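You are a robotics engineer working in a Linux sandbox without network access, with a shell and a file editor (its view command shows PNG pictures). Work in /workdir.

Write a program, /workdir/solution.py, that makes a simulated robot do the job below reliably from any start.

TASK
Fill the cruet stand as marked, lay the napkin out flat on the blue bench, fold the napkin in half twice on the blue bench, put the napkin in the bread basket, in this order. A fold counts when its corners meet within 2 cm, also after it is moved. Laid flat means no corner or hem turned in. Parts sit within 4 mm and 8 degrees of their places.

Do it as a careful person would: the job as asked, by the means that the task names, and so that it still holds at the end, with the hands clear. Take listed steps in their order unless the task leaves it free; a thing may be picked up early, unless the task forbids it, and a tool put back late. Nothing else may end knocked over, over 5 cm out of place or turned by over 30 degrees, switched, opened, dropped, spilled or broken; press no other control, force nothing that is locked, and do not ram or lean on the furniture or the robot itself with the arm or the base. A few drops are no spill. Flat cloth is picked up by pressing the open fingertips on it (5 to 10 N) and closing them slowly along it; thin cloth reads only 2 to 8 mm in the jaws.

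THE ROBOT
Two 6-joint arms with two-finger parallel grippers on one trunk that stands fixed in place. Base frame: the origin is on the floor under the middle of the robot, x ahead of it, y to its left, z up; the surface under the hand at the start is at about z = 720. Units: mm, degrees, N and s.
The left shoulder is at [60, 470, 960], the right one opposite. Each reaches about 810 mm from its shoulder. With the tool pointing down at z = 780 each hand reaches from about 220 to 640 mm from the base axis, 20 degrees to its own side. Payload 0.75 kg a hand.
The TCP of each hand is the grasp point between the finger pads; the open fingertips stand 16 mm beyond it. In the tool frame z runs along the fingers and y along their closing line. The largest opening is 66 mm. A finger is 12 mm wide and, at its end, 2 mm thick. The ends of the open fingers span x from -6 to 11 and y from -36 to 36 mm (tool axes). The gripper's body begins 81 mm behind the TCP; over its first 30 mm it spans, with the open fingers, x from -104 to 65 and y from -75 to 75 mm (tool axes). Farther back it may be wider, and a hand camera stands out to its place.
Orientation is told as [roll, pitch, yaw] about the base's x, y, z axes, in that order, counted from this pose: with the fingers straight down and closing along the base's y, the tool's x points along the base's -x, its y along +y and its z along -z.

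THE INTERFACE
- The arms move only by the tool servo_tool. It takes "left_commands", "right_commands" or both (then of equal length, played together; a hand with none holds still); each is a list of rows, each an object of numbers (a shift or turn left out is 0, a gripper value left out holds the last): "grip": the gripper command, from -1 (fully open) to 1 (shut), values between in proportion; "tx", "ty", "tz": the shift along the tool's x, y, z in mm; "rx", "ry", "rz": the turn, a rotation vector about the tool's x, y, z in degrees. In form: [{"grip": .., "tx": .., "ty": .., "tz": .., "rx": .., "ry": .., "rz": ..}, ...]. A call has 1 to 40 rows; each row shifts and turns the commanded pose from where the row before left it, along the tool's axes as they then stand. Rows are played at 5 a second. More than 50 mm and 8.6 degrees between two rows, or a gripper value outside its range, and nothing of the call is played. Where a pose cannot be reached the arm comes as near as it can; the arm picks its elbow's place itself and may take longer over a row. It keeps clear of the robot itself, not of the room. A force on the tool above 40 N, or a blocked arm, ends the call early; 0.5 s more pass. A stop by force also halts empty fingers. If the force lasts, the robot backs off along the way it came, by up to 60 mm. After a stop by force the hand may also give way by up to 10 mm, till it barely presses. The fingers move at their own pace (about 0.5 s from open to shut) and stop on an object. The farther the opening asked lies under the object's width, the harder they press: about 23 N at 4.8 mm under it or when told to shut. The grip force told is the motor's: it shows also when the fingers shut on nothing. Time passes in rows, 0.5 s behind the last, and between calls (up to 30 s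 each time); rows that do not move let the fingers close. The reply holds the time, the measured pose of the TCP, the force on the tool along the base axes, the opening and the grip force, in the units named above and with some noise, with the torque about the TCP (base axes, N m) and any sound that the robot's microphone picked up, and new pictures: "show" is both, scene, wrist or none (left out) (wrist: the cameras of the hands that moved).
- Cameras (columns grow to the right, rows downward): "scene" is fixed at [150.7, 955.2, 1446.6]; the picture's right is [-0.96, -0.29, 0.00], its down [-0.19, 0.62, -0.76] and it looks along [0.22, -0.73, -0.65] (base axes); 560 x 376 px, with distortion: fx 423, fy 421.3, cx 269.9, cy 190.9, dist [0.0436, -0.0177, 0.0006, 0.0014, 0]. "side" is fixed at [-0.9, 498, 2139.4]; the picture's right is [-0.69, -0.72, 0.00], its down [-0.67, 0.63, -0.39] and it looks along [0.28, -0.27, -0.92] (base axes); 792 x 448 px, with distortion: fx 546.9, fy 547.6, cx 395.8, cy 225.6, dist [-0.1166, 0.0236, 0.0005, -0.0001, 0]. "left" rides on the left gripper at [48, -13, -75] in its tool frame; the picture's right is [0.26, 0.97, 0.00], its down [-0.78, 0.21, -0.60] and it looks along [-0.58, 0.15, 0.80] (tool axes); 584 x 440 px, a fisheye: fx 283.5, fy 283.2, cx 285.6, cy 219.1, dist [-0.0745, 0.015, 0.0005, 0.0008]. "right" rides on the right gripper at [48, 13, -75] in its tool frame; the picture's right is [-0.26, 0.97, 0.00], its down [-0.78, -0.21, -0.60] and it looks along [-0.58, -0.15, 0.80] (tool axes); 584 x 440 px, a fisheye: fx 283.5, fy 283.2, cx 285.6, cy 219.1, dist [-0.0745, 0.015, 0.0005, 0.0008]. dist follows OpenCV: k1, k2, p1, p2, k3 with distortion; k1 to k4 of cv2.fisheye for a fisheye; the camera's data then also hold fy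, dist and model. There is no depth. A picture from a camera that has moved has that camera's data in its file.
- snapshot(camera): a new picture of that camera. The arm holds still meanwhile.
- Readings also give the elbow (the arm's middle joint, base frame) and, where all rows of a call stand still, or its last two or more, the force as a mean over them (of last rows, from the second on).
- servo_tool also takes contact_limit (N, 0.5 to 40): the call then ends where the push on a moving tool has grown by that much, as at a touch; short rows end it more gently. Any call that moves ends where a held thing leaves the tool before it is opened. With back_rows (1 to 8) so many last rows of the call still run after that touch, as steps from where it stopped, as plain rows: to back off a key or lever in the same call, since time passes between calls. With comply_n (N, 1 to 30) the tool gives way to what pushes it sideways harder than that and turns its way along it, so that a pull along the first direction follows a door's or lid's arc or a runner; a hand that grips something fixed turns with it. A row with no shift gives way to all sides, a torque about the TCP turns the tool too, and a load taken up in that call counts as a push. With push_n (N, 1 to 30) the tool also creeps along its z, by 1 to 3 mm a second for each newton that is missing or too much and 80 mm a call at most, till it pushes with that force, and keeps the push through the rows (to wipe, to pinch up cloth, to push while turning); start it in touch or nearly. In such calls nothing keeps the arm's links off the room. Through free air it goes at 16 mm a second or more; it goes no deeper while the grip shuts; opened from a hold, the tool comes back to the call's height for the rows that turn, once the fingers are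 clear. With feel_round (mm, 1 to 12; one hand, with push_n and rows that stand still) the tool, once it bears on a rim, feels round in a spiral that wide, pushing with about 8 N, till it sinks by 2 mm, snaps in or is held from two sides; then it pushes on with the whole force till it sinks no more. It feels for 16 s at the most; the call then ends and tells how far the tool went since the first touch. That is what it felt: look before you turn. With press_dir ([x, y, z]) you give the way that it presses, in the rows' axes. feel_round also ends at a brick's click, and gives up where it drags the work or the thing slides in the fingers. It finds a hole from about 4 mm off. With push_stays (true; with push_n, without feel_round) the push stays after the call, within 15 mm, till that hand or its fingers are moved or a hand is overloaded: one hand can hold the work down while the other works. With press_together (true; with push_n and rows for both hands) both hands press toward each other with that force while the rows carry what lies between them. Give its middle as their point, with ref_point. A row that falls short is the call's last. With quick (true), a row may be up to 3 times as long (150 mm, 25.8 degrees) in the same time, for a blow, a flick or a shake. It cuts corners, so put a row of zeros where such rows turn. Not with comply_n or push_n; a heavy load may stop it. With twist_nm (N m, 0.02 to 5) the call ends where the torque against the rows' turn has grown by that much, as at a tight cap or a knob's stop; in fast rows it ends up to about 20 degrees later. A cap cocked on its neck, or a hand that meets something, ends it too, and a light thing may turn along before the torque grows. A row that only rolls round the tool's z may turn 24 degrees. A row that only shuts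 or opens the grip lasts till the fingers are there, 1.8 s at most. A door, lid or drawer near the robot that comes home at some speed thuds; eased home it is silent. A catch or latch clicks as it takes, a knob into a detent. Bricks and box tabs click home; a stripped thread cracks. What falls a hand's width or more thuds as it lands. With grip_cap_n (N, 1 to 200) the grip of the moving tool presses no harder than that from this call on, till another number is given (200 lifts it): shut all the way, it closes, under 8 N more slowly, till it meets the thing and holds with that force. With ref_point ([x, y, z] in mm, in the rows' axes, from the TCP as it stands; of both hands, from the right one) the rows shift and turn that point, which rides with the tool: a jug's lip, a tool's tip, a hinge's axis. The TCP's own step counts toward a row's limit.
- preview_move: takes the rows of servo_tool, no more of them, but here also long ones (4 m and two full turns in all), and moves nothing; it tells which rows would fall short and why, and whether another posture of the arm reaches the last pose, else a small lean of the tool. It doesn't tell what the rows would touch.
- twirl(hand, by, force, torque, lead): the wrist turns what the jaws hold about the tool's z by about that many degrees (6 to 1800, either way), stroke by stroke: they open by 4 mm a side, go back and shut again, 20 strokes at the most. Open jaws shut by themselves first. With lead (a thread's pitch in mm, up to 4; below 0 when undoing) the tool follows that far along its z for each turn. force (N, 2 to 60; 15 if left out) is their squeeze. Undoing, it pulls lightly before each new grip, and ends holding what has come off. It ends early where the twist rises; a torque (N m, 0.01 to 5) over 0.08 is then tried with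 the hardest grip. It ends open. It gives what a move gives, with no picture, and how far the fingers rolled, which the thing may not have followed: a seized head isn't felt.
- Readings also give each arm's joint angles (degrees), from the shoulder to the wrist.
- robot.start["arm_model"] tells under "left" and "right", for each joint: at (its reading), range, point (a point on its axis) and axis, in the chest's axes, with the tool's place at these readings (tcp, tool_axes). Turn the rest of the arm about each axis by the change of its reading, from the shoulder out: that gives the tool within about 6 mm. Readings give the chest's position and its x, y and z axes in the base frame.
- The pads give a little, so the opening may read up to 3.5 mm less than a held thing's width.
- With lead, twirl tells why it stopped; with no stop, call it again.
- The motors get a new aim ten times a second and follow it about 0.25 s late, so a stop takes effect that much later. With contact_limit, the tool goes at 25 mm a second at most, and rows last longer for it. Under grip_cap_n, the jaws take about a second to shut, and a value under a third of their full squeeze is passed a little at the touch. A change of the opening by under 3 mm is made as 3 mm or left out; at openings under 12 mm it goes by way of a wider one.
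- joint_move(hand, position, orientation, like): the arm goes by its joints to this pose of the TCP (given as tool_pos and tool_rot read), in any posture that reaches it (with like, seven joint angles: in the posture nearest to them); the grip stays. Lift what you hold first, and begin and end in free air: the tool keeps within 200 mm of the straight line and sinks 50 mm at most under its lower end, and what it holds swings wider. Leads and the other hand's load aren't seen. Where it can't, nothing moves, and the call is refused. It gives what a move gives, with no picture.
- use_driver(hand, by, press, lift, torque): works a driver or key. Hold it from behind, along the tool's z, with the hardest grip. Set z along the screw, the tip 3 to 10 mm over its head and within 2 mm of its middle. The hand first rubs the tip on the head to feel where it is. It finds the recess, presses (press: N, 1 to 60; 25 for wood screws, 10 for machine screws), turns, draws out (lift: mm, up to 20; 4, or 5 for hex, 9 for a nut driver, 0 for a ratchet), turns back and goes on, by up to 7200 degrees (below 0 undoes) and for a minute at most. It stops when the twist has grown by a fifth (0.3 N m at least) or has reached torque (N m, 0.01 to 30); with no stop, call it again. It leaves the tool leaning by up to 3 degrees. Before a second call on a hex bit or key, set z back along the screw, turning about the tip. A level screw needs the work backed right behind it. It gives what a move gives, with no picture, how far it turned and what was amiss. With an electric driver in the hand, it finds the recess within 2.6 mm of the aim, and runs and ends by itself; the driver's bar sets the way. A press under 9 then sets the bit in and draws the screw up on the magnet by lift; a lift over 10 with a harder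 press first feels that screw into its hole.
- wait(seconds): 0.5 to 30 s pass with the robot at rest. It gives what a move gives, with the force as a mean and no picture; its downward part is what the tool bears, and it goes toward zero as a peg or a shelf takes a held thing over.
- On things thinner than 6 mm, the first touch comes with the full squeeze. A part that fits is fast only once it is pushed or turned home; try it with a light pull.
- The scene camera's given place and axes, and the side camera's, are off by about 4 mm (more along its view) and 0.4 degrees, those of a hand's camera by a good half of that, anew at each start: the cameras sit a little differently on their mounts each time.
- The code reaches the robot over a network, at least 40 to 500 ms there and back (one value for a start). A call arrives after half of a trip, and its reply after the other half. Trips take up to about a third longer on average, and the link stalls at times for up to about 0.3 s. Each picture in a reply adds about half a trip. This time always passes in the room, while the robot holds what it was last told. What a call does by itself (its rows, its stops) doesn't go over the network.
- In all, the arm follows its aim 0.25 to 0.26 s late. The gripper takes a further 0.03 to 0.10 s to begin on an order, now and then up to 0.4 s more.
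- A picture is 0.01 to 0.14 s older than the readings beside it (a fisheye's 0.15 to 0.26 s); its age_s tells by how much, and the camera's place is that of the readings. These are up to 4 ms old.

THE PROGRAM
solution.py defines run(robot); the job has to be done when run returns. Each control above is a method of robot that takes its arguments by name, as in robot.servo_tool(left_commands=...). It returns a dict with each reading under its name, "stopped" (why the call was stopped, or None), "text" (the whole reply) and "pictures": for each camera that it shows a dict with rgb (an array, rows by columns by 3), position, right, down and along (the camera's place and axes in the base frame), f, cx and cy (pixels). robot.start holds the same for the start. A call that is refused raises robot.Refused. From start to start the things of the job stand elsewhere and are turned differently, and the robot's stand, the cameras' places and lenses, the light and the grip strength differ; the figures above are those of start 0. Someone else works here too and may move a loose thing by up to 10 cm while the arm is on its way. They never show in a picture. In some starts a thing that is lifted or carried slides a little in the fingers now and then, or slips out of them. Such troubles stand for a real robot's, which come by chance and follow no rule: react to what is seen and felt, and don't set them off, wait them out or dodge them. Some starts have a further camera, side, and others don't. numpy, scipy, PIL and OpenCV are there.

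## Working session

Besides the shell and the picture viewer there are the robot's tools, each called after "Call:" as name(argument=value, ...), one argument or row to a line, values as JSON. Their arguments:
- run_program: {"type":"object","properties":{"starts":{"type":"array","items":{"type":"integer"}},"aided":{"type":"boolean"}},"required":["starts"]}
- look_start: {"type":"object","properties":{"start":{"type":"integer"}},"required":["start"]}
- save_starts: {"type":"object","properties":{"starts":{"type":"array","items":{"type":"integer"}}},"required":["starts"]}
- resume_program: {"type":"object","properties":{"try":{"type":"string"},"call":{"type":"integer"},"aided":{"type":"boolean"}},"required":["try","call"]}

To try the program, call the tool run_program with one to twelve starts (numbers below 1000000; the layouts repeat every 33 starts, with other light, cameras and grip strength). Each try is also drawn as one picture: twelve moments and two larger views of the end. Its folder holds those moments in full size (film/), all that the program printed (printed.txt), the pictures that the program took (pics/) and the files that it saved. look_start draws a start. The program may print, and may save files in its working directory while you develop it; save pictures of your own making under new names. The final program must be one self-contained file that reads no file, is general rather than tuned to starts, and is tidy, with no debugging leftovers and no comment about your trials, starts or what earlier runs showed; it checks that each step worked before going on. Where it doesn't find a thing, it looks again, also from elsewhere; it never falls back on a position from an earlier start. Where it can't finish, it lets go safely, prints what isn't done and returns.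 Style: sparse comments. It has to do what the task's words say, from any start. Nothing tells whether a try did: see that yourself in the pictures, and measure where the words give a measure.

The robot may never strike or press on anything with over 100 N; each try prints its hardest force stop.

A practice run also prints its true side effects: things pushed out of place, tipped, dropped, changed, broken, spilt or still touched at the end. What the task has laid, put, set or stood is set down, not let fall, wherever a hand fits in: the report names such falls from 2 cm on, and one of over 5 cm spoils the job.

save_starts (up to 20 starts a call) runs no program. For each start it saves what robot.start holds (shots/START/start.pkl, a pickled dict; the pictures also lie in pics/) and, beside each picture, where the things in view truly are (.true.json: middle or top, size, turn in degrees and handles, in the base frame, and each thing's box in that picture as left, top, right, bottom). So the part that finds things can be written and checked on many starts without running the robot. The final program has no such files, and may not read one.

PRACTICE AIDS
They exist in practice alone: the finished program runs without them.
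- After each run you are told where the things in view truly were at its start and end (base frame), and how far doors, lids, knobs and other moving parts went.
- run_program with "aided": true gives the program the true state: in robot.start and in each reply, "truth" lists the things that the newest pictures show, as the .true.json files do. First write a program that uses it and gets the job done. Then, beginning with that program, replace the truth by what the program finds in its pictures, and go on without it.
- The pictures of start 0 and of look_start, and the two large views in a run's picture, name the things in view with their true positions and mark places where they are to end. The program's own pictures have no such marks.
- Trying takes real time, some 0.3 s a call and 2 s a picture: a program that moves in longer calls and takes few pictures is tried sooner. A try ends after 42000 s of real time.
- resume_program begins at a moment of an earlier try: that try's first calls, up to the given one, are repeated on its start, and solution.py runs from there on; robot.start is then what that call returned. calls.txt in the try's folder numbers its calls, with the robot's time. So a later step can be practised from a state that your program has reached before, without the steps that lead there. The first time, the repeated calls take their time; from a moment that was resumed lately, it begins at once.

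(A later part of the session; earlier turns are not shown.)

```bash
cd /workdir; ls dev dev/parts; wc -l dev/parts/*
```

```text
dev:
__pycache__
build.sh
cal.pkl
ck.py
common.py
devkit.py
f1.py
f2.py
f3.py
f4.py
f5.py
fric.pkl
g1.py
g2.py
g3.py
g4.py
g5.py
g6.py
g7.py
g8.py
grid.py
kin.py
last.sh
log.sh
o.png
o2.png
obs.pkl
old
parts
s_left.png
s_right.png
s_scene.png
s_side.png
sh.py
show.py
sol.py
trk.py
x_stow.py
zoom.py

dev/parts:
10_base.py
20_stand.py
30_room.py
40_things.py
50_survey.py
52_mover.py
55_fill.py
60_napkin.py
70_cloth.py
   380 dev/parts/10_base.py
   253 dev/parts/20_stand.py
   157 dev/parts/30_room.py
   178 dev/parts/40_things.py
   160 dev/parts/50_survey.py
    83 dev/parts/52_mover.py
   309 dev/parts/55_fill.py
   165 dev/parts/60_napkin.py
   465 dev/parts/70_cloth.py
  2150 total
```

```bash
cd /workdir; cat dev/parts/10_base.py; cat dev/devkit.py; cat solution.py
```

```text
"""Fills the cruet stand, spreads the napkin, folds it twice and lays it in the bread basket."""
import functools
import itertools

import cv2
import numpy as np
from scipy import ndimage
from scipy.optimize import least_squares
from scipy.spatial import cKDTree
from scipy.spatial.transform import Rotation

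BENCH_Z = 720.0
UP = np.array([0.0, 0.0, 1.0])
SOFTNESS = np.array([0.33, 0.2, 0.15, 0.4, 0.4, 0.4])  # degrees a newton metre
TOOL_DOWN = np.diag([-1.0, 1.0, -1.0])


class Unfinished(Exception):
    pass


# ---------------------------------------------------------------- geometry

def turn(vector):
    return Rotation.from_rotvec(np.radians(vector)).as_matrix()


def turn_of(matrix):
    return np.degrees(Rotation.from_matrix(matrix).as_rotvec())


def about_z(angle):
    c, s = np.cos(np.radians(angle)), np.sin(np.radians(angle))
    return np.array([[c, -s, 0], [s, c, 0], [0, 0, 1.0]])


def about_y(angle):
    c, s = np.cos(np.radians(angle)), np.sin(np.radians(angle))
    return np.array([[c, 0, s], [0, 1.0, 0], [-s, 0, c]])


def tool_axes(angles):
    roll, pitch, yaw = angles
    c, s = np.cos(np.radians(roll)), np.sin(np.radians(roll))
    return about_z(yaw) @ about_y(pitch) @ np.array([[1.0, 0, 0], [0, c, -s], [0, s, c]]) @ TOOL_DOWN


def tool_angles(axes):
    return Rotation.from_matrix(axes @ TOOL_DOWN).as_euler("xyz", degrees=True)


def wrap(angle):
    return (angle + 180) % 360 - 180


def norm(vector):
    return np.linalg.norm(vector, axis=-1)


def unit(vector):
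    vector = np.asarray(vector, float)
    return vector / (norm(vector)[..., None] + 1e-12)


def heading(vector):
    return np.degrees(np.arctan2(vector[1], vector[0]))


def toward(angle):
    return np.array([np.cos(np.radians(angle)), np.sin(np.radians(angle))])


def at_height(points, z):
    points = np.asarray(points, float)[..., :2]
    return np.concatenate([points, np.full(points.shape[:-1] + (1,), z)], -1)


def raised(pose, height):
    return np.asarray(pose, float) + [0, 0, height, 0, 0, 0]


# ---------------------------------------------------------------- cameras

class View:
    """A picture with its camera's pose; a hand's picture follows that arm's calibration."""

    def __init__(self, picture, arm=None):
        self.rgb = np.asarray(picture["rgb"])
        self.focal = np.array([picture["f"], picture.get("fy", picture["f"])], float)
        self.middle = np.array([picture["cx"], picture["cy"]], float)
        self.dist = np.array(picture.get("dist", np.zeros(5)), float)
        self.fisheye = picture.get("model") == "fisheye"
        axes = np.array([picture["right"], picture["down"], picture["along"]], float).T
        self.told = np.array(picture["position"], float), Rotation.from_matrix(axes).as_matrix()
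        self.arm = arm
        self.position, self.axes = self.told
        if arm:
            self.joints, self.width = arm.joints.copy(), arm.width
            self.told_tool = arm.forward(self.joints)
            self.update()

    def pose_with(self, errors):
        p0, r0 = self.told_tool
        p1, r1 = self.arm.frame(self.joints, errors)
        return (p1 + r1 @ (r0.T @ (self.told[0] - p0) + errors[6:9]),
                r1 @ turn(errors[9:12]) @ r0.T @ self.told[1])

    def update(self):
        if self.arm:
            self.position, self.axes = self.pose_with(self.arm.errors)
            self.tool = self.arm.frame(self.joints)
        return self

    def project(self, points, pose=None):
        position, axes = pose or (self.position, self.axes)
        local = (np.asarray(points, float) - position) @ axes
        xy, z, k = local[..., :2], local[..., 2:], self.dist
        if self.fisheye:
            radius = norm(xy)[..., None] + 1e-9
            angle = np.minimum(np.arctan2(radius, z), 1.6)
            s = angle ** 2
            flat = xy / radius * angle * (1 + s * (k[0] + s * (k[1] + s * (k[2] + s * k[3]))))
        else:
            xy = np.clip(xy / np.maximum(z, 1), -1.6, 1.6)
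            s = np.sum(xy ** 2, -1, keepdims=True)
            flat = (xy * (1 + s * (k[0] + s * (k[1] + s * k[4])))
                    + 2 * xy.prod(-1, keepdims=True) * k[[2, 3]] + (s + 2 * xy ** 2) * k[[3, 2]])
        return flat * self.focal + self.middle

    def rays(self, pixels):
        flat = (np.asarray(pixels, float) - self.middle) / self.focal
        k, seen = self.dist, norm(flat)[..., None] + 1e-9
        true = seen
        for _ in range(8):
            s = true ** 2
            true = seen / (1 + s * (k[0] + s * (k[1] + (s * (k[2] + s * k[3]) if self.fisheye else 0))))
        angle = true if self.fisheye else np.arctan(true)
        return np.concatenate([flat / seen * np.sin(angle), np.cos(angle)], -1) @ self.axes.T

    def on_plane(self, pixels, z):
        rays = self.rays(pixels)
        return self.position + rays * ((z - self.position[2]) / np.minimum(rays[..., 2:], -1e-3))


def sample(image, pixels, border=0):
    grid = np.asarray(pixels, np.float32)
    shape = grid.shape[:-1]
    count = int(np.prod(shape))
    flat = np.zeros((-(-count // 1024) * 1024, 2), np.float32)
    flat[:count] = grid.reshape(-1, 2)
    values = cv2.remap(image, flat.reshape(-1, 1024, 2), None, cv2.INTER_LINEAR, borderValue=(border,) * 4)
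    return values.reshape((-1,) + image.shape[2:])[:count].reshape(shape + image.shape[2:])


def disc(radius):
    return cv2.getStructuringElement(cv2.MORPH_ELLIPSE, (2 * int(radius) + 1,) * 2)


class Grid:
    """A level raster: rows run along x, columns along y."""

    def __init__(self, low, high, step):
        self.low, self.step = np.array(low, float), step
        self.shape = tuple(np.ceil((np.array(high) - self.low) / step).astype(int))
        self.points = self.point(np.stack(np.indices(self.shape), -1))

    def point(self, cell):
        return self.low + np.asarray(cell) * self.step

    def cell(self, point):
        return (np.asarray(point)[..., :2] - self.low) / self.step

    def read(self, image, points, border=0):
        return sample(image, self.cell(points)[..., ::-1], border)


# ---------------------------------------------------------------- arms

class Arm:
    """Poses are true ones, as [x, y, z, roll, pitch, yaw] with the yaw not wrapped."""

    def __init__(self, start, name):
        self.name, self.side = name, 1 if name == "left" else -1
        model, used = start["arm_model"][name], [0, 1, 3, 4, 5, 6]
        points = np.array(model["point"])[used] + start["chest position"]
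        self.shoulder = points[1]
        self.upper, self.fore = norm(points[2] - points[1]), norm(points[4] - points[2])
        self.hand = norm(np.array(model["tcp"]) + start["chest position"] - points[4])
        self.crank = np.degrees(np.arccos(self.fore / self.upper))
        self.limits = np.array(model["range"])[used]
        self.errors = np.zeros(15)  # joint zeros, the camera's shift and turn on its mount, the shoulder's shift
        self.grip = -1.0
        self.read(start)
        self.command = self.joints - self.lag(self.joints)[0]
        self.goal = self.pose()

    def read(self, reply):
        self.force = np.array(reply[self.name + "_force"], float)
        self.width = reply[self.name + "_grip_width"]
        told = np.array(reply[self.name + "_joint angles"], float)[[0, 1, 3, 4, 5, 6]]
        fine = self.inverse(np.array(reply[self.name + "_tool_pos"]),
                            tool_axes(reply[self.name + "_tool_rot"]), told)[0]
        self.joints = fine if np.abs(fine - told).max() < 0.5 else told

    def forward(self, q):
        base = about_z(-self.side * q[0])
        fore = base @ about_y(q[1] + q[2])
        axes = fore @ about_z(-self.side * q[3]) @ about_y(q[4]) @ about_z(-self.side * q[5])
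        elbow = self.shoulder + self.upper * (base @ about_y(q[1] + self.crank))[:, 2]
        return elbow + self.fore * fore[:, 2] + self.hand * axes[:, 2], axes

    def inverse(self, position, axes, near):
        """Joint angles for a pose, and how many degrees the elbow is from being stretched."""
        wrist = position - self.hand * axes[:, 2] - self.shoulder
        span, azimuth = norm(wrist), heading(wrist)
        cosine = (span ** 2 - self.upper ** 2 - self.fore ** 2) / (2 * self.upper * self.fore)
        bend = np.arccos(np.clip(cosine, -1, 1))
        lift = np.degrees(np.arctan2(norm(wrist[:2]), wrist[2])
                          - np.arctan2(self.fore * np.sin(bend), self.upper + self.fore * np.cos(bend)))
        bend = np.degrees(bend)
        rest = (about_z(azimuth) @ about_y(lift + bend)).T @ axes
        first, last = heading(rest[:, 2]), heading([-rest[2, 0], rest[2, 1]])
        middle = np.degrees(np.arccos(np.clip(rest[2, 2], -1, 1)))
        options = np.array([[-self.side * azimuth, lift - self.crank, bend + self.crank,
                             -self.side * (first + flip), middle * (1 - flip / 90), -self.side * (last + flip)]
                            for flip in (0, 180)])
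        options = near + wrap(options - near)
        q = options[np.argmin(np.abs(options - near)[:, 3:].sum(1))]
        return q, bend - 10 if cosine < 1 else -10 - 100 * (cosine - 1)

    def posture(self, pose):
        """The usual joint angles for a pose, with the wrist bent downward and its roll told by the yaw."""
        roll = self.side * (pose[5] - heading(pose[:2] - self.shoulder[:2]))
        q, spare = self.solve(pose, np.array([0, 0, 90, 0, 80, roll]))
        return q, min(spare, q[4] - 12, 100 - abs(q[3]))

    def frame(self, joints=None, errors=None):
        errors = self.errors if errors is None else errors
        position, axes = self.forward((self.joints if joints is None else joints) + errors[:6])
        return position + errors[12:], axes

    def solve(self, pose, near):
        """The readings at which the tool truly has this pose, and how many degrees the joints have to spare."""
        q, spare = self.inverse(pose[:3] - self.errors[12:], tool_axes(pose[3:]), near + self.errors[:6])
        q = q - self.errors[:6]
        return q, min(spare, (q - self.limits[:, 0]).min(), (self.limits[:, 1] - q).min(), q[2] - self.crank - 10)

    def pose(self):
        position, axes = self.frame()
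        angles = tool_angles(axes)
        expected = self.side * (self.joints[5] - self.joints[0])
        angles[2] = expected + wrap(angles[2] - expected)
        return np.r_[position, angles]

    def lag(self, q):
        """How far the soft joints sag from their command, and how far friction lets them trail it."""
        sines = np.sin(np.radians([q[1] + self.crank, q[1] + q[2], q[1] + q[2] + q[4]]))
        elbow = 3.0 * sines[1] + 0.65 * sines[2]
        shoulder = 5.4 * sines[0] + elbow
        return (np.array([0, 0.2 * shoulder, 0.12 * elbow, 0, 0, 0]),
                np.array([0.18, 0.5 + 0.11 * abs(shoulder), 0.45, 0.15, 0.25, 0.18]))

    def give(self, force):
        """How far a force on the fingers shifts and turns the tool."""
        here, axes = self.frame()
        slopes = np.array([self.frame(self.joints + step)[0] - here for step in np.eye(6)])
        there, bent = self.frame(self.joints + SOFTNESS * (slopes @ force) * 0.0573)
        return np.r_[there - here, wrap(tool_angles(bent) - tool_angles(axes))]

    def drag(self):
        """Where each joint stands in its friction band: 1 when it is being drawn upward, -1 downward."""
        sag, friction = self.lag(self.joints)
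        return (self.command + sag - self.joints) / friction

    def assume(self, drag):
        sag, friction = self.lag(self.joints)
        self.command = self.joints - sag + drag * friction

    def rows(self, poses, grips):
        """Servo rows that lead through the poses; with each, its joint command and how the joints then move."""
        q, drag = self.joints, np.clip(self.drag(), -1, 1)
        position, axes = self.forward(self.command)
        rows, states, run = [], [], np.zeros(6)
        for pose, grip in zip(poses, grips):
            step = self.solve(pose, q)[0] - q
            q, drag = q + step, np.clip(drag + step / 0.06, -1, 1)
            run = np.where(run * step > 0, run, 0) + step
            sag, friction = self.lag(q)
            aim, aim_axes = self.forward(q - sag + drag * friction)
            shift, twist = axes.T @ (aim - position), turn_of(axes.T @ aim_axes)
            shift, twist = shift * min(1, 49.5 / (norm(shift) + 1e-9)), twist * min(1, 8.5 / (norm(twist) + 1e-9))
            position, axes = position + axes @ shift, axes @ turn(twist)
            rows.append(dict(zip(("tx", "ty", "tz", "rx", "ry", "rz", "grip"), map(float, [*shift, *twist, grip]))))
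            states.append((self.inverse(position, axes, q)[0], run))
        return rows, states


def grip_for(width):
    return float(np.clip(1 - width / 33.0, -1, 1))


class Rig:
    def __init__(self, robot):
        self.robot = robot
        self.left, self.right = Arm(robot.start, "left"), Arm(robot.start, "right")
        self.arms = [self.left, self.right]
        self.fixed = [name for name in ("side", "scene") if name in robot.start["pictures"]]
        self.rested = True

    def other(self, arm):
        return self.right if arm is self.left else self.left

    def note(self, reply):
        self.reply, self.rested = reply, False
        for arm in self.arms:
            arm.read(reply)
        return reply["stopped"]

    def play(self, paths, grips=None, pressing=False, **options):
        """Plays equally long lists of poses, one a row; returns why it was stopped, or None."""
        count = len(next(iter(paths.values())))
        size = -(-count // -(-count // 40))
        for first in range(0, count, size):
            commands, states = {}, {}
            for arm, path in paths.items():
                values = np.broadcast_to((grips or {}).get(arm, arm.grip), count)[first:first + size]
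                commands[arm.name + "_commands"], states[arm] = arm.rows(path[first:first + size], values)
                arm.grip = float(values[-1])
            stopped = self.note(self.robot.servo_tool(**commands, **options))
            for arm, path in paths.items():
                (arm.command, run), arm.goal = states[arm][-1], np.array(path[first:first + size][-1])
                if stopped:
                    arm.command, arm.goal = arm.joints - arm.lag(arm.joints)[0], arm.pose()
                elif not pressing:
                    known = np.where(np.abs(run) > 1, np.sign(run), 0)
                    arm.assume(np.clip(arm.drag(), np.where(known > 0, 0.8, -1.2), np.where(known < 0, -0.8, 1.2)))
            if stopped:
                return stopped
        return None

    def move(self, routes, speed=170, grips=None, **options):
        """Moves the arms together along straight lines through their waypoints."""
        routes = {arm: np.vstack([arm.goal, np.atleast_2d(route)]) for arm, route in routes.items()}
        paths = {arm: [] for arm in routes}
        for leg in range(len(next(iter(routes.values()))) - 1):
            steps = np.array([route[leg + 1] - route[leg] for route in routes.values()])
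            count = int(max(norm(steps[:, :3]).max() / (speed / 5), norm(steps[:, 3:]).max() / 7)) + 1
            for (arm, route), step in zip(routes.items(), steps):
                paths[arm] += [route[leg] + step * (k + 1) / count for k in range(count)]
        return self.play(paths, grips, **options)

    def travel(self, routes, speed=170, grips=None):
        stopped = self.move(routes, speed, grips)
        if stopped:
            raise Unfinished("an arm was stopped on its way: " + stopped)

    def settle(self, arms, within=1.0, tries=4):
        for _ in range(tries):
            off = [arm for arm in arms if norm(arm.pose()[:3] - arm.goal[:3]) > within]
            if not off:
                break
            self.play({arm: [arm.goal] for arm in off})

    def set_grip(self, grips, rows=2, **options):
        commands = {}
        for arm, grip in grips.items():
            commands[arm.name + "_commands"] = [{"grip": float(g)} for g in np.linspace(arm.grip, grip, rows + 1)[1:]]
            arm.grip = grip
        return self.note(self.robot.servo_tool(**commands, **options))

    def wait(self, seconds):
        self.note(self.robot.wait(seconds=seconds))
        self.rested = True

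    def look(self, camera):
        arm = camera if isinstance(camera, Arm) else None
        if arm and not self.rested:
            self.wait(0.5)
        name = arm.name if arm else camera
        return View(self.robot.snapshot(camera=name)["pictures"][name], arm)
import pickle, numpy as np, cv2, copy
import sol
from sol import *
np.set_printoptions(suppress=True,linewidth=200,precision=1)
def T(r): return {t['name']+('_top' if 'top' in t else ''):t for t in r.get('truth',[])}
def save(name,obj): pickle.dump(obj,open(name,'wb'))
def png(name,im): cv2.imwrite(name,np.ascontiguousarray(im[...,::-1]) if im.ndim==3 else im)
def inside(P,stand,Tr):
    t=Tr['cruet stand']; P=np.array(P,float)
    return (P-[*t['centre'][:2],0])@about_z(stand[2]-t['yaw']).T+[*stand[:2],0]
LOG=[]
def watch(g,limit=8):
    play=g.play
    def p(paths,grips=None,pressing=False,**k):
        st=play(paths,grips,pressing,**k)
        for a,path in paths.items():
            e=a.pose()-path[-1]; LOG.append((a.name,len(path),st,pressing or bool(k),e))
            if not st and not k and not pressing and (norm(e[:3])>limit or norm(e[3:])>5): print('OFF',a.name,g.reply['time_s'],path[-1],e,round(a.posture(path[-1])[1]))
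        return st
    g.play=p
def strip(g):
    g.robot=None; g.__dict__.pop('play',None); g.__dict__.pop('look',None); g.reply=None
def keep(g,S,name='state.pkl',**more):
    """state for resume_program"""
    d=dict(g.__dict__); 
    for k in ('robot','play','look','reply'): d.pop(k,None)
    sg=S.calibration.sightings
    for s,_ in sg: s.view.rgb=s.view.rgb[:1,:1]
    save(name,dict(rig=d,cal=S.calibration,**more))
def back(robot,path,cls=None):
    d=pickle.load(open(path if '/' in path[:1] else '/workdir/runs/%s/state.pkl'%path,'rb'))
    g=Rig.__new__(Rig); g.__dict__.update(d['rig']); g.robot=robot
    S=(cls or Survey)(g); S.calibration=d['cal']; g.wait(0.5); watch(g)
    for a in g.arms:
        if not hasattr(a,'command'): a.assume(a.__dict__.pop('drag'))
    return g,S,d
def tru(g):
    """all truth via a fixed camera"""
    out={}
    for c in g.fixed: out.update(T(g.robot.snapshot(camera=c)))
    return out
class Nap:
    def __init__(s,g,S,T0): s.g,s.S,s.T0=g,S,T0
    def __call__(s,tag=None):
        t=T(s.g.robot.snapshot(camera='side' if 'side' in s.g.fixed else 'scene')).get('napkin') or tru(s.g).get('napkin')
        if not t: print(tag,'not in view'); return None
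        oc=inside(t['own_corners'],s.S.calibration.stand,s.T0); s.t=t
        if tag: print(tag,oc.round().astype(int).tolist(),t['lies_open'],t['top_z'],{k:v for k,v in t.items() if k not in('box','centre','corners','lies_open','name','own_corners','top_z')} or '')
        return oc
def setup(robot,path):
    g,S,d=back(robot,path); T0=d['T0']; C=S.calibration
    room=Room(C); b=inside(T0['bread basket']['centre'],C.stand,T0); room.basket=np.r_[b[:2],C.stand[2]-T0['cruet stand']['yaw']]; room.ledge=b[0]+85+262
    return g,S,T0,room,Nap(g,S,T0)
def orth(v,grid,z=722):
    px=v.project(at_height(grid.points,z)); return sample(v.rgb,px), sample(blind(v),px,1)==0
def topview(views,oc=None,low=(190,-130),high=(700,330),step=1.0,z=722):
    """x up, y left; the mean of the views"""
    grid=Grid(low,high,step); acc=0; w=1e-6
    for v in views:
        im,ok=orth(v,grid,z); acc=acc+im*ok[...,None].astype(float); w=w+ok
    im=(acc/w[...,None]).astype(np.uint8)
    f=lambda p:tuple(int(round(k)) for k in (np.array(grid.shape)-1-grid.cell(np.array(p,float)))[::-1])
    im=np.ascontiguousarray(im[::-1,::-1])
    for x in range(200,701,100): cv2.putText(im,str(x),(0,f([x,0])[1]+4),0,.4,(255,255,0),1)
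    for y in range(-300,401,100): cv2.putText(im,str(y),(f([0,y])[0]-10,10),0,.4,(255,255,0),1)
    for x in range(200,701,50):
        for y in range(-300,401,50): cv2.circle(im,f([x,y]),1,(255,255,0),-1)
    if oc is not None:
        for k,p in enumerate(oc): cv2.circle(im,f(p),3,(0,255,0),1); cv2.putText(im,str(k),f(p),0,.5,(0,255,0),1)
    return im
def draw(N,oc=None,low=(190,-150),high=(700,350),marks=(),view=None,plain=False):
    im=topview(N.views if view is None else [N.views[view]],oc,low,high)
    f=lambda p:np.round(np.array([high[1]-1-p[1],high[0]-1-p[0]])).astype(np.int32)
    if plain: return im
    if N.area: cv2.polylines(im,[np.array([f(p) for p in N.outline])],True,(0,0,0),1)
    if N.area:
        for c in N.corners:
            cv2.line(im,tuple(map(int,f(c.tip))),tuple(map(int,f(c.tip+38*toward(c.inward)))),(255,0,255),2)
            cv2.putText(im,'%d/%d'%(100*c.trueness,c.opening),tuple(map(int,f(c.tip-22*toward(c.inward))+[-22,4])),0,.45,(255,255,255),1)
    for p in marks: cv2.drawMarker(im,tuple(map(int,f(p))),(255,0,255),cv2.MARKER_CROSS,12,2)
    return im
def offline(run):
    import glob
    d=pickle.load(open(glob.glob('/workdir/runs/%s*/state.pkl'%run)[0],'rb')); C=d['cal']; T0=d['T0']
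    room=Room(C); b=inside(T0['bread basket']['centre'],C.stand,T0); room.basket=np.r_[b[:2],C.stand[2]-T0['cruet stand']['yaw']]; room.ledge=b[0]+85+262
    return room,pickle.load(open(glob.glob('/workdir/runs/%s*/log.pkl'%run)[0],'rb'))
def dry(run):
    import glob
    d=pickle.load(open(glob.glob('/workdir/runs/%s*/state.pkl'%run)[0],'rb')); g=Rig.__new__(Rig); g.__dict__.update(d['rig'])
    S=Survey(g); S.calibration=C=d['cal']; T0=d['T0']
    room=Room(C); b=inside(T0['bread basket']['centre'],C.stand,T0); room.basket=np.r_[b[:2],C.stand[2]-T0['cruet stand']['yaw']]; room.ledge=b[0]+85+262
    return g,S,room
class Shots:
    """numbered pictures + a log of views with the true corners"""
    def __init__(s,g,H,room,nap): s.g,s.H,s.room,s.nap,s.k,s.log=g,H,room,nap,0,[]; H.debug=s.debug; s.pics=()
    def put(s,im): png('top%02d.png'%s.k,im); s.k+=1
    def debug(s,tag):
        s.nap(tag)
        if tag in s.pics: s.put(s.g.look('scene').rgb)
    def __call__(s,target=None,tag='free'):
        V=s.H.look(np.array([400,s.H.middle] if target is None else target,float)); oc=s.nap(tag); N=Napkin(V,s.room)
        m=s.H.middle; s.put(draw(N,oc,(180,m-230),(660,m+230),view=int(m<0 or 1))); s.log.append(dict(views=V,oc=oc)); save('log.pkl',s.log); return N,oc
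def gaps(oc): return {(i,j):(oc[i]-oc[j]).round().astype(int).tolist() for i in range(4) for j in range(i) if norm(oc[i]-oc[j])<80}
def shear(oc):
    a=(oc[0]-oc[1]+oc[3]-oc[2])[:2]; b=(oc[2]-oc[1]+oc[3]-oc[0])[:2]; return round(90-np.degrees(np.arccos(unit(a)@unit(b))),1),round(norm(a)/2),round(norm(b)/2)

class Pics:
    def __init__(s,limit=60): s.k=0; s.limit=limit
    def put(s,im):
        if s.k<s.limit: png('top%02d.png'%s.k,im)
        s.k+=1
    def held(s,view,c,foot,axis):
        im=view.rgb.copy(); fr=Rotation.align_vectors([axis],[UP])[0].as_matrix()
        for z in (0,c.wall/2):
            for p in view.project((c.radius*circle(36)+z*UP)@fr.T+foot): cv2.circle(im,tuple(np.clip(p,-999,999).round().astype(int).tolist()),1,(255,0,255),-1)
        s.put(im[:380,60:524])
def seated(g):
    Tr=tru(g); t=Tr['cruet stand']; out=[]
    for c in CRUETS:
        if c.name not in Tr: out.append('?'); continue
        e=Tr[c.name]; d=np.array(e['centre'])-on_stand(np.r_[t['centre'][:2],t['yaw']],c.well)
        out.append('%s %.0f z%.0f t%d'%(c.name[:3],norm(d[:2]),e['foot_top_z'][0],e['tilt']))
    return ' | '.join(out)
import contextlib,io
@contextlib.contextmanager
def quiet(name='out.txt'):
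    with open(name,'a',buffering=1) as f, contextlib.redirect_stdout(f): yield

class HeldLog:
    def __init__(s,g,S,F): s.g,s.S,s.F,s.log=g,S,F,[]
    def __call__(s,tag,view):
        Tr=T(s.g.robot.snapshot(camera='left')); c=s.F.held
        if 'cruet stand' in Tr: s.T0=Tr
        e=Tr.get(c.name); v=copy.copy(view); v.__dict__.pop('tones',None); v.arm=copy.copy(view.arm)
        p=inside(e['centre'],s.ref[0],s.ref[1]) if e else None
        if e: print('  TRUE',tag,c.name,view.tool[1].T@(p-view.tool[0]),e['tilt'],e['foot_top_z'])
        s.log.append((tag,c.name,v,s.F.foot,e,p))

import glob,os
class Dev:
    """builds the job's objects, fresh or from the checkpoint that matches robot.start"""
    def __init__(s,robot,old=None):
        s.g=g=Rig(robot); watch(g); s.S=Survey(g); s.room=s.S.room; s.M=Mover(g,s.S); s.F=Filler(g,s.S,s.M); s.H=Hands(g,s.S)
        s.k=0; s.log=[]; s.label='start'; s.ref=None; s.F.debug=lambda *a:None; s.H.debug=s.debug; s.pics=(); s.aided='truth' in robot.start
        t=robot.start['time_s']
        if old:
            d=pickle.load(open('/workdir/runs/%s/state.pkl'%old,'rb')); s.restore(dict(arms=d['rig']['arms'],cal=d['cal'],room=d['room'],ref=(d['room'].stand,d['T0']),shifts=(np.zeros(2),np.zeros(2)),label='filled'))
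        elif t>1:
            for f in sorted(glob.glob('/workdir/runs/*/ck_%.1f_*.pkl'%t)):
                d=pickle.load(open(f,'rb'))
                if np.abs(d['arms'][0].joints-g.left.joints).max()+np.abs(d['arms'][1].joints-g.right.joints).max()<0.5: s.restore(d); break
            else: raise SystemExit('no checkpoint')
    def restore(s,d):
        C=s.S.calibration; C.places=d['cal'].places; C.sightings=d['cal'].sightings
        for a,b in zip(s.g.arms,d['arms']): a.__dict__.update(b.__dict__)
        for sg,_ in C.sightings: sg.view.arm=getattr(s.g,sg.view.arm.name)
        by={c.name:c for c in CRUETS}; r=d['room']
        s.room.ledge,s.room.basket,s.room.loose,s.room.seated=r.ledge,r.basket,{by[c.name]:f for c,f in r.loose.items()},[by[c.name] for c in r.seated]
        s.M.stand_shift,s.M.basket_shift=d['shifts']; s.ref=d['ref']; s.label=d['label']; s.g.wait(0.5)
    def ck(s,label):
        s.g.wait(0.5); s.label=label
        for sg,_ in s.S.calibration.sightings: sg.view.rgb=sg.view.rgb[:1,:1]; sg.view.__dict__.pop('tones',None)
        save('ck_%.1f_%s.pkl'%(s.g.reply['time_s'],label),dict(arms=s.g.arms,cal=s.S.calibration,room=s.room,ref=s.ref,shifts=(s.M.stand_shift,s.M.basket_shift),label=label))
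    def mark(s):
        if s.aided: s.ref=(s.room.stand.copy(),tru(s.g))
    def true(s,reply=None):
        if not s.aided: return None
        t=T(reply or {}).get('napkin')
        for c in s.g.fixed+['left','right']:
            t=t or T(s.g.robot.snapshot(camera=c)).get('napkin')
        s.t=t
        return inside(t['own_corners'],*s.ref) if t else None
    def say(s,tag,reply=None):
        oc=s.true(reply)
        if oc is not None: print('%4d'%s.g.reply['time_s'],tag,(oc-[0,0,720]).round().astype(int).tolist(),s.t['lies_open'],'top',int(s.t['top_z']-720),'shear','%.1f %d %d'%shear(oc) if s.t['lies_open']>.8 else gaps(oc))
        return oc
    def put(s,im,tag=''):
        im=np.ascontiguousarray(im); cv2.putText(im,'%d %s'%(s.k,tag),(40,34),0,.8,(255,255,0),2); png('top%02d.png'%s.k,im); s.k+=1
    def debug(s,tag,N=None,marks=()):
        if N is not None:
            oc=s.say('pic%d %s'%(s.k,tag)); c=np.array([430,0]) if tag[0]=='l' else N.middle.round(); h=260 if tag[0]=='l' else 195 if tag=='fold1' else 130; s.put(cv2.resize(draw(N,oc,c-h,c+h,marks,view=-1,plain=tag[0]!='l'),(520,520)),tag)
            vs=[copy.copy(v) for v in N.views]
            for v in vs: v.__dict__.pop('tones',None); v.arm=copy.copy(v.arm)
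            save('look%02d.pkl'%(s.k-1),dict(views=vs,oc=oc,room=s.room,t=getattr(s,'t',None))); s.ck('%s.%d'%(tag,s.k-1))
        elif tag in s.pics: s.say(tag); s.put(s.g.look('scene').rgb,tag)
        elif tag in s.says: s.say(tag)
    says=()
import sys; sys.path.insert(0,'/workdir/dev')
from devkit import *
def run(robot):
    D=Dev(robot); g,S,M,F,H=D.g,D.S,D.M,D.F,D.H; err=''
    with quiet():
        try:
            if D.label=='start':
                V=S.begin(); D.mark(); F.fill(V); print(seated(g)); D.ck('filled')
            if D.label=='filled':
                S.park(g.left); S.see_basket(); S.park(g.right); S.find_stand(); M.make_room(); D.mark(); D.ck('room')
            N=H.flatten(); N=H.halve(N,1); N=H.halve(N,2); S.park(g.left); S.see_basket(); H.stow(N); H.see_stowed()
            M.put_back(); D.say('end')
        except (Unfinished,Lost) as e: err=repr(e)
    print(err)
```

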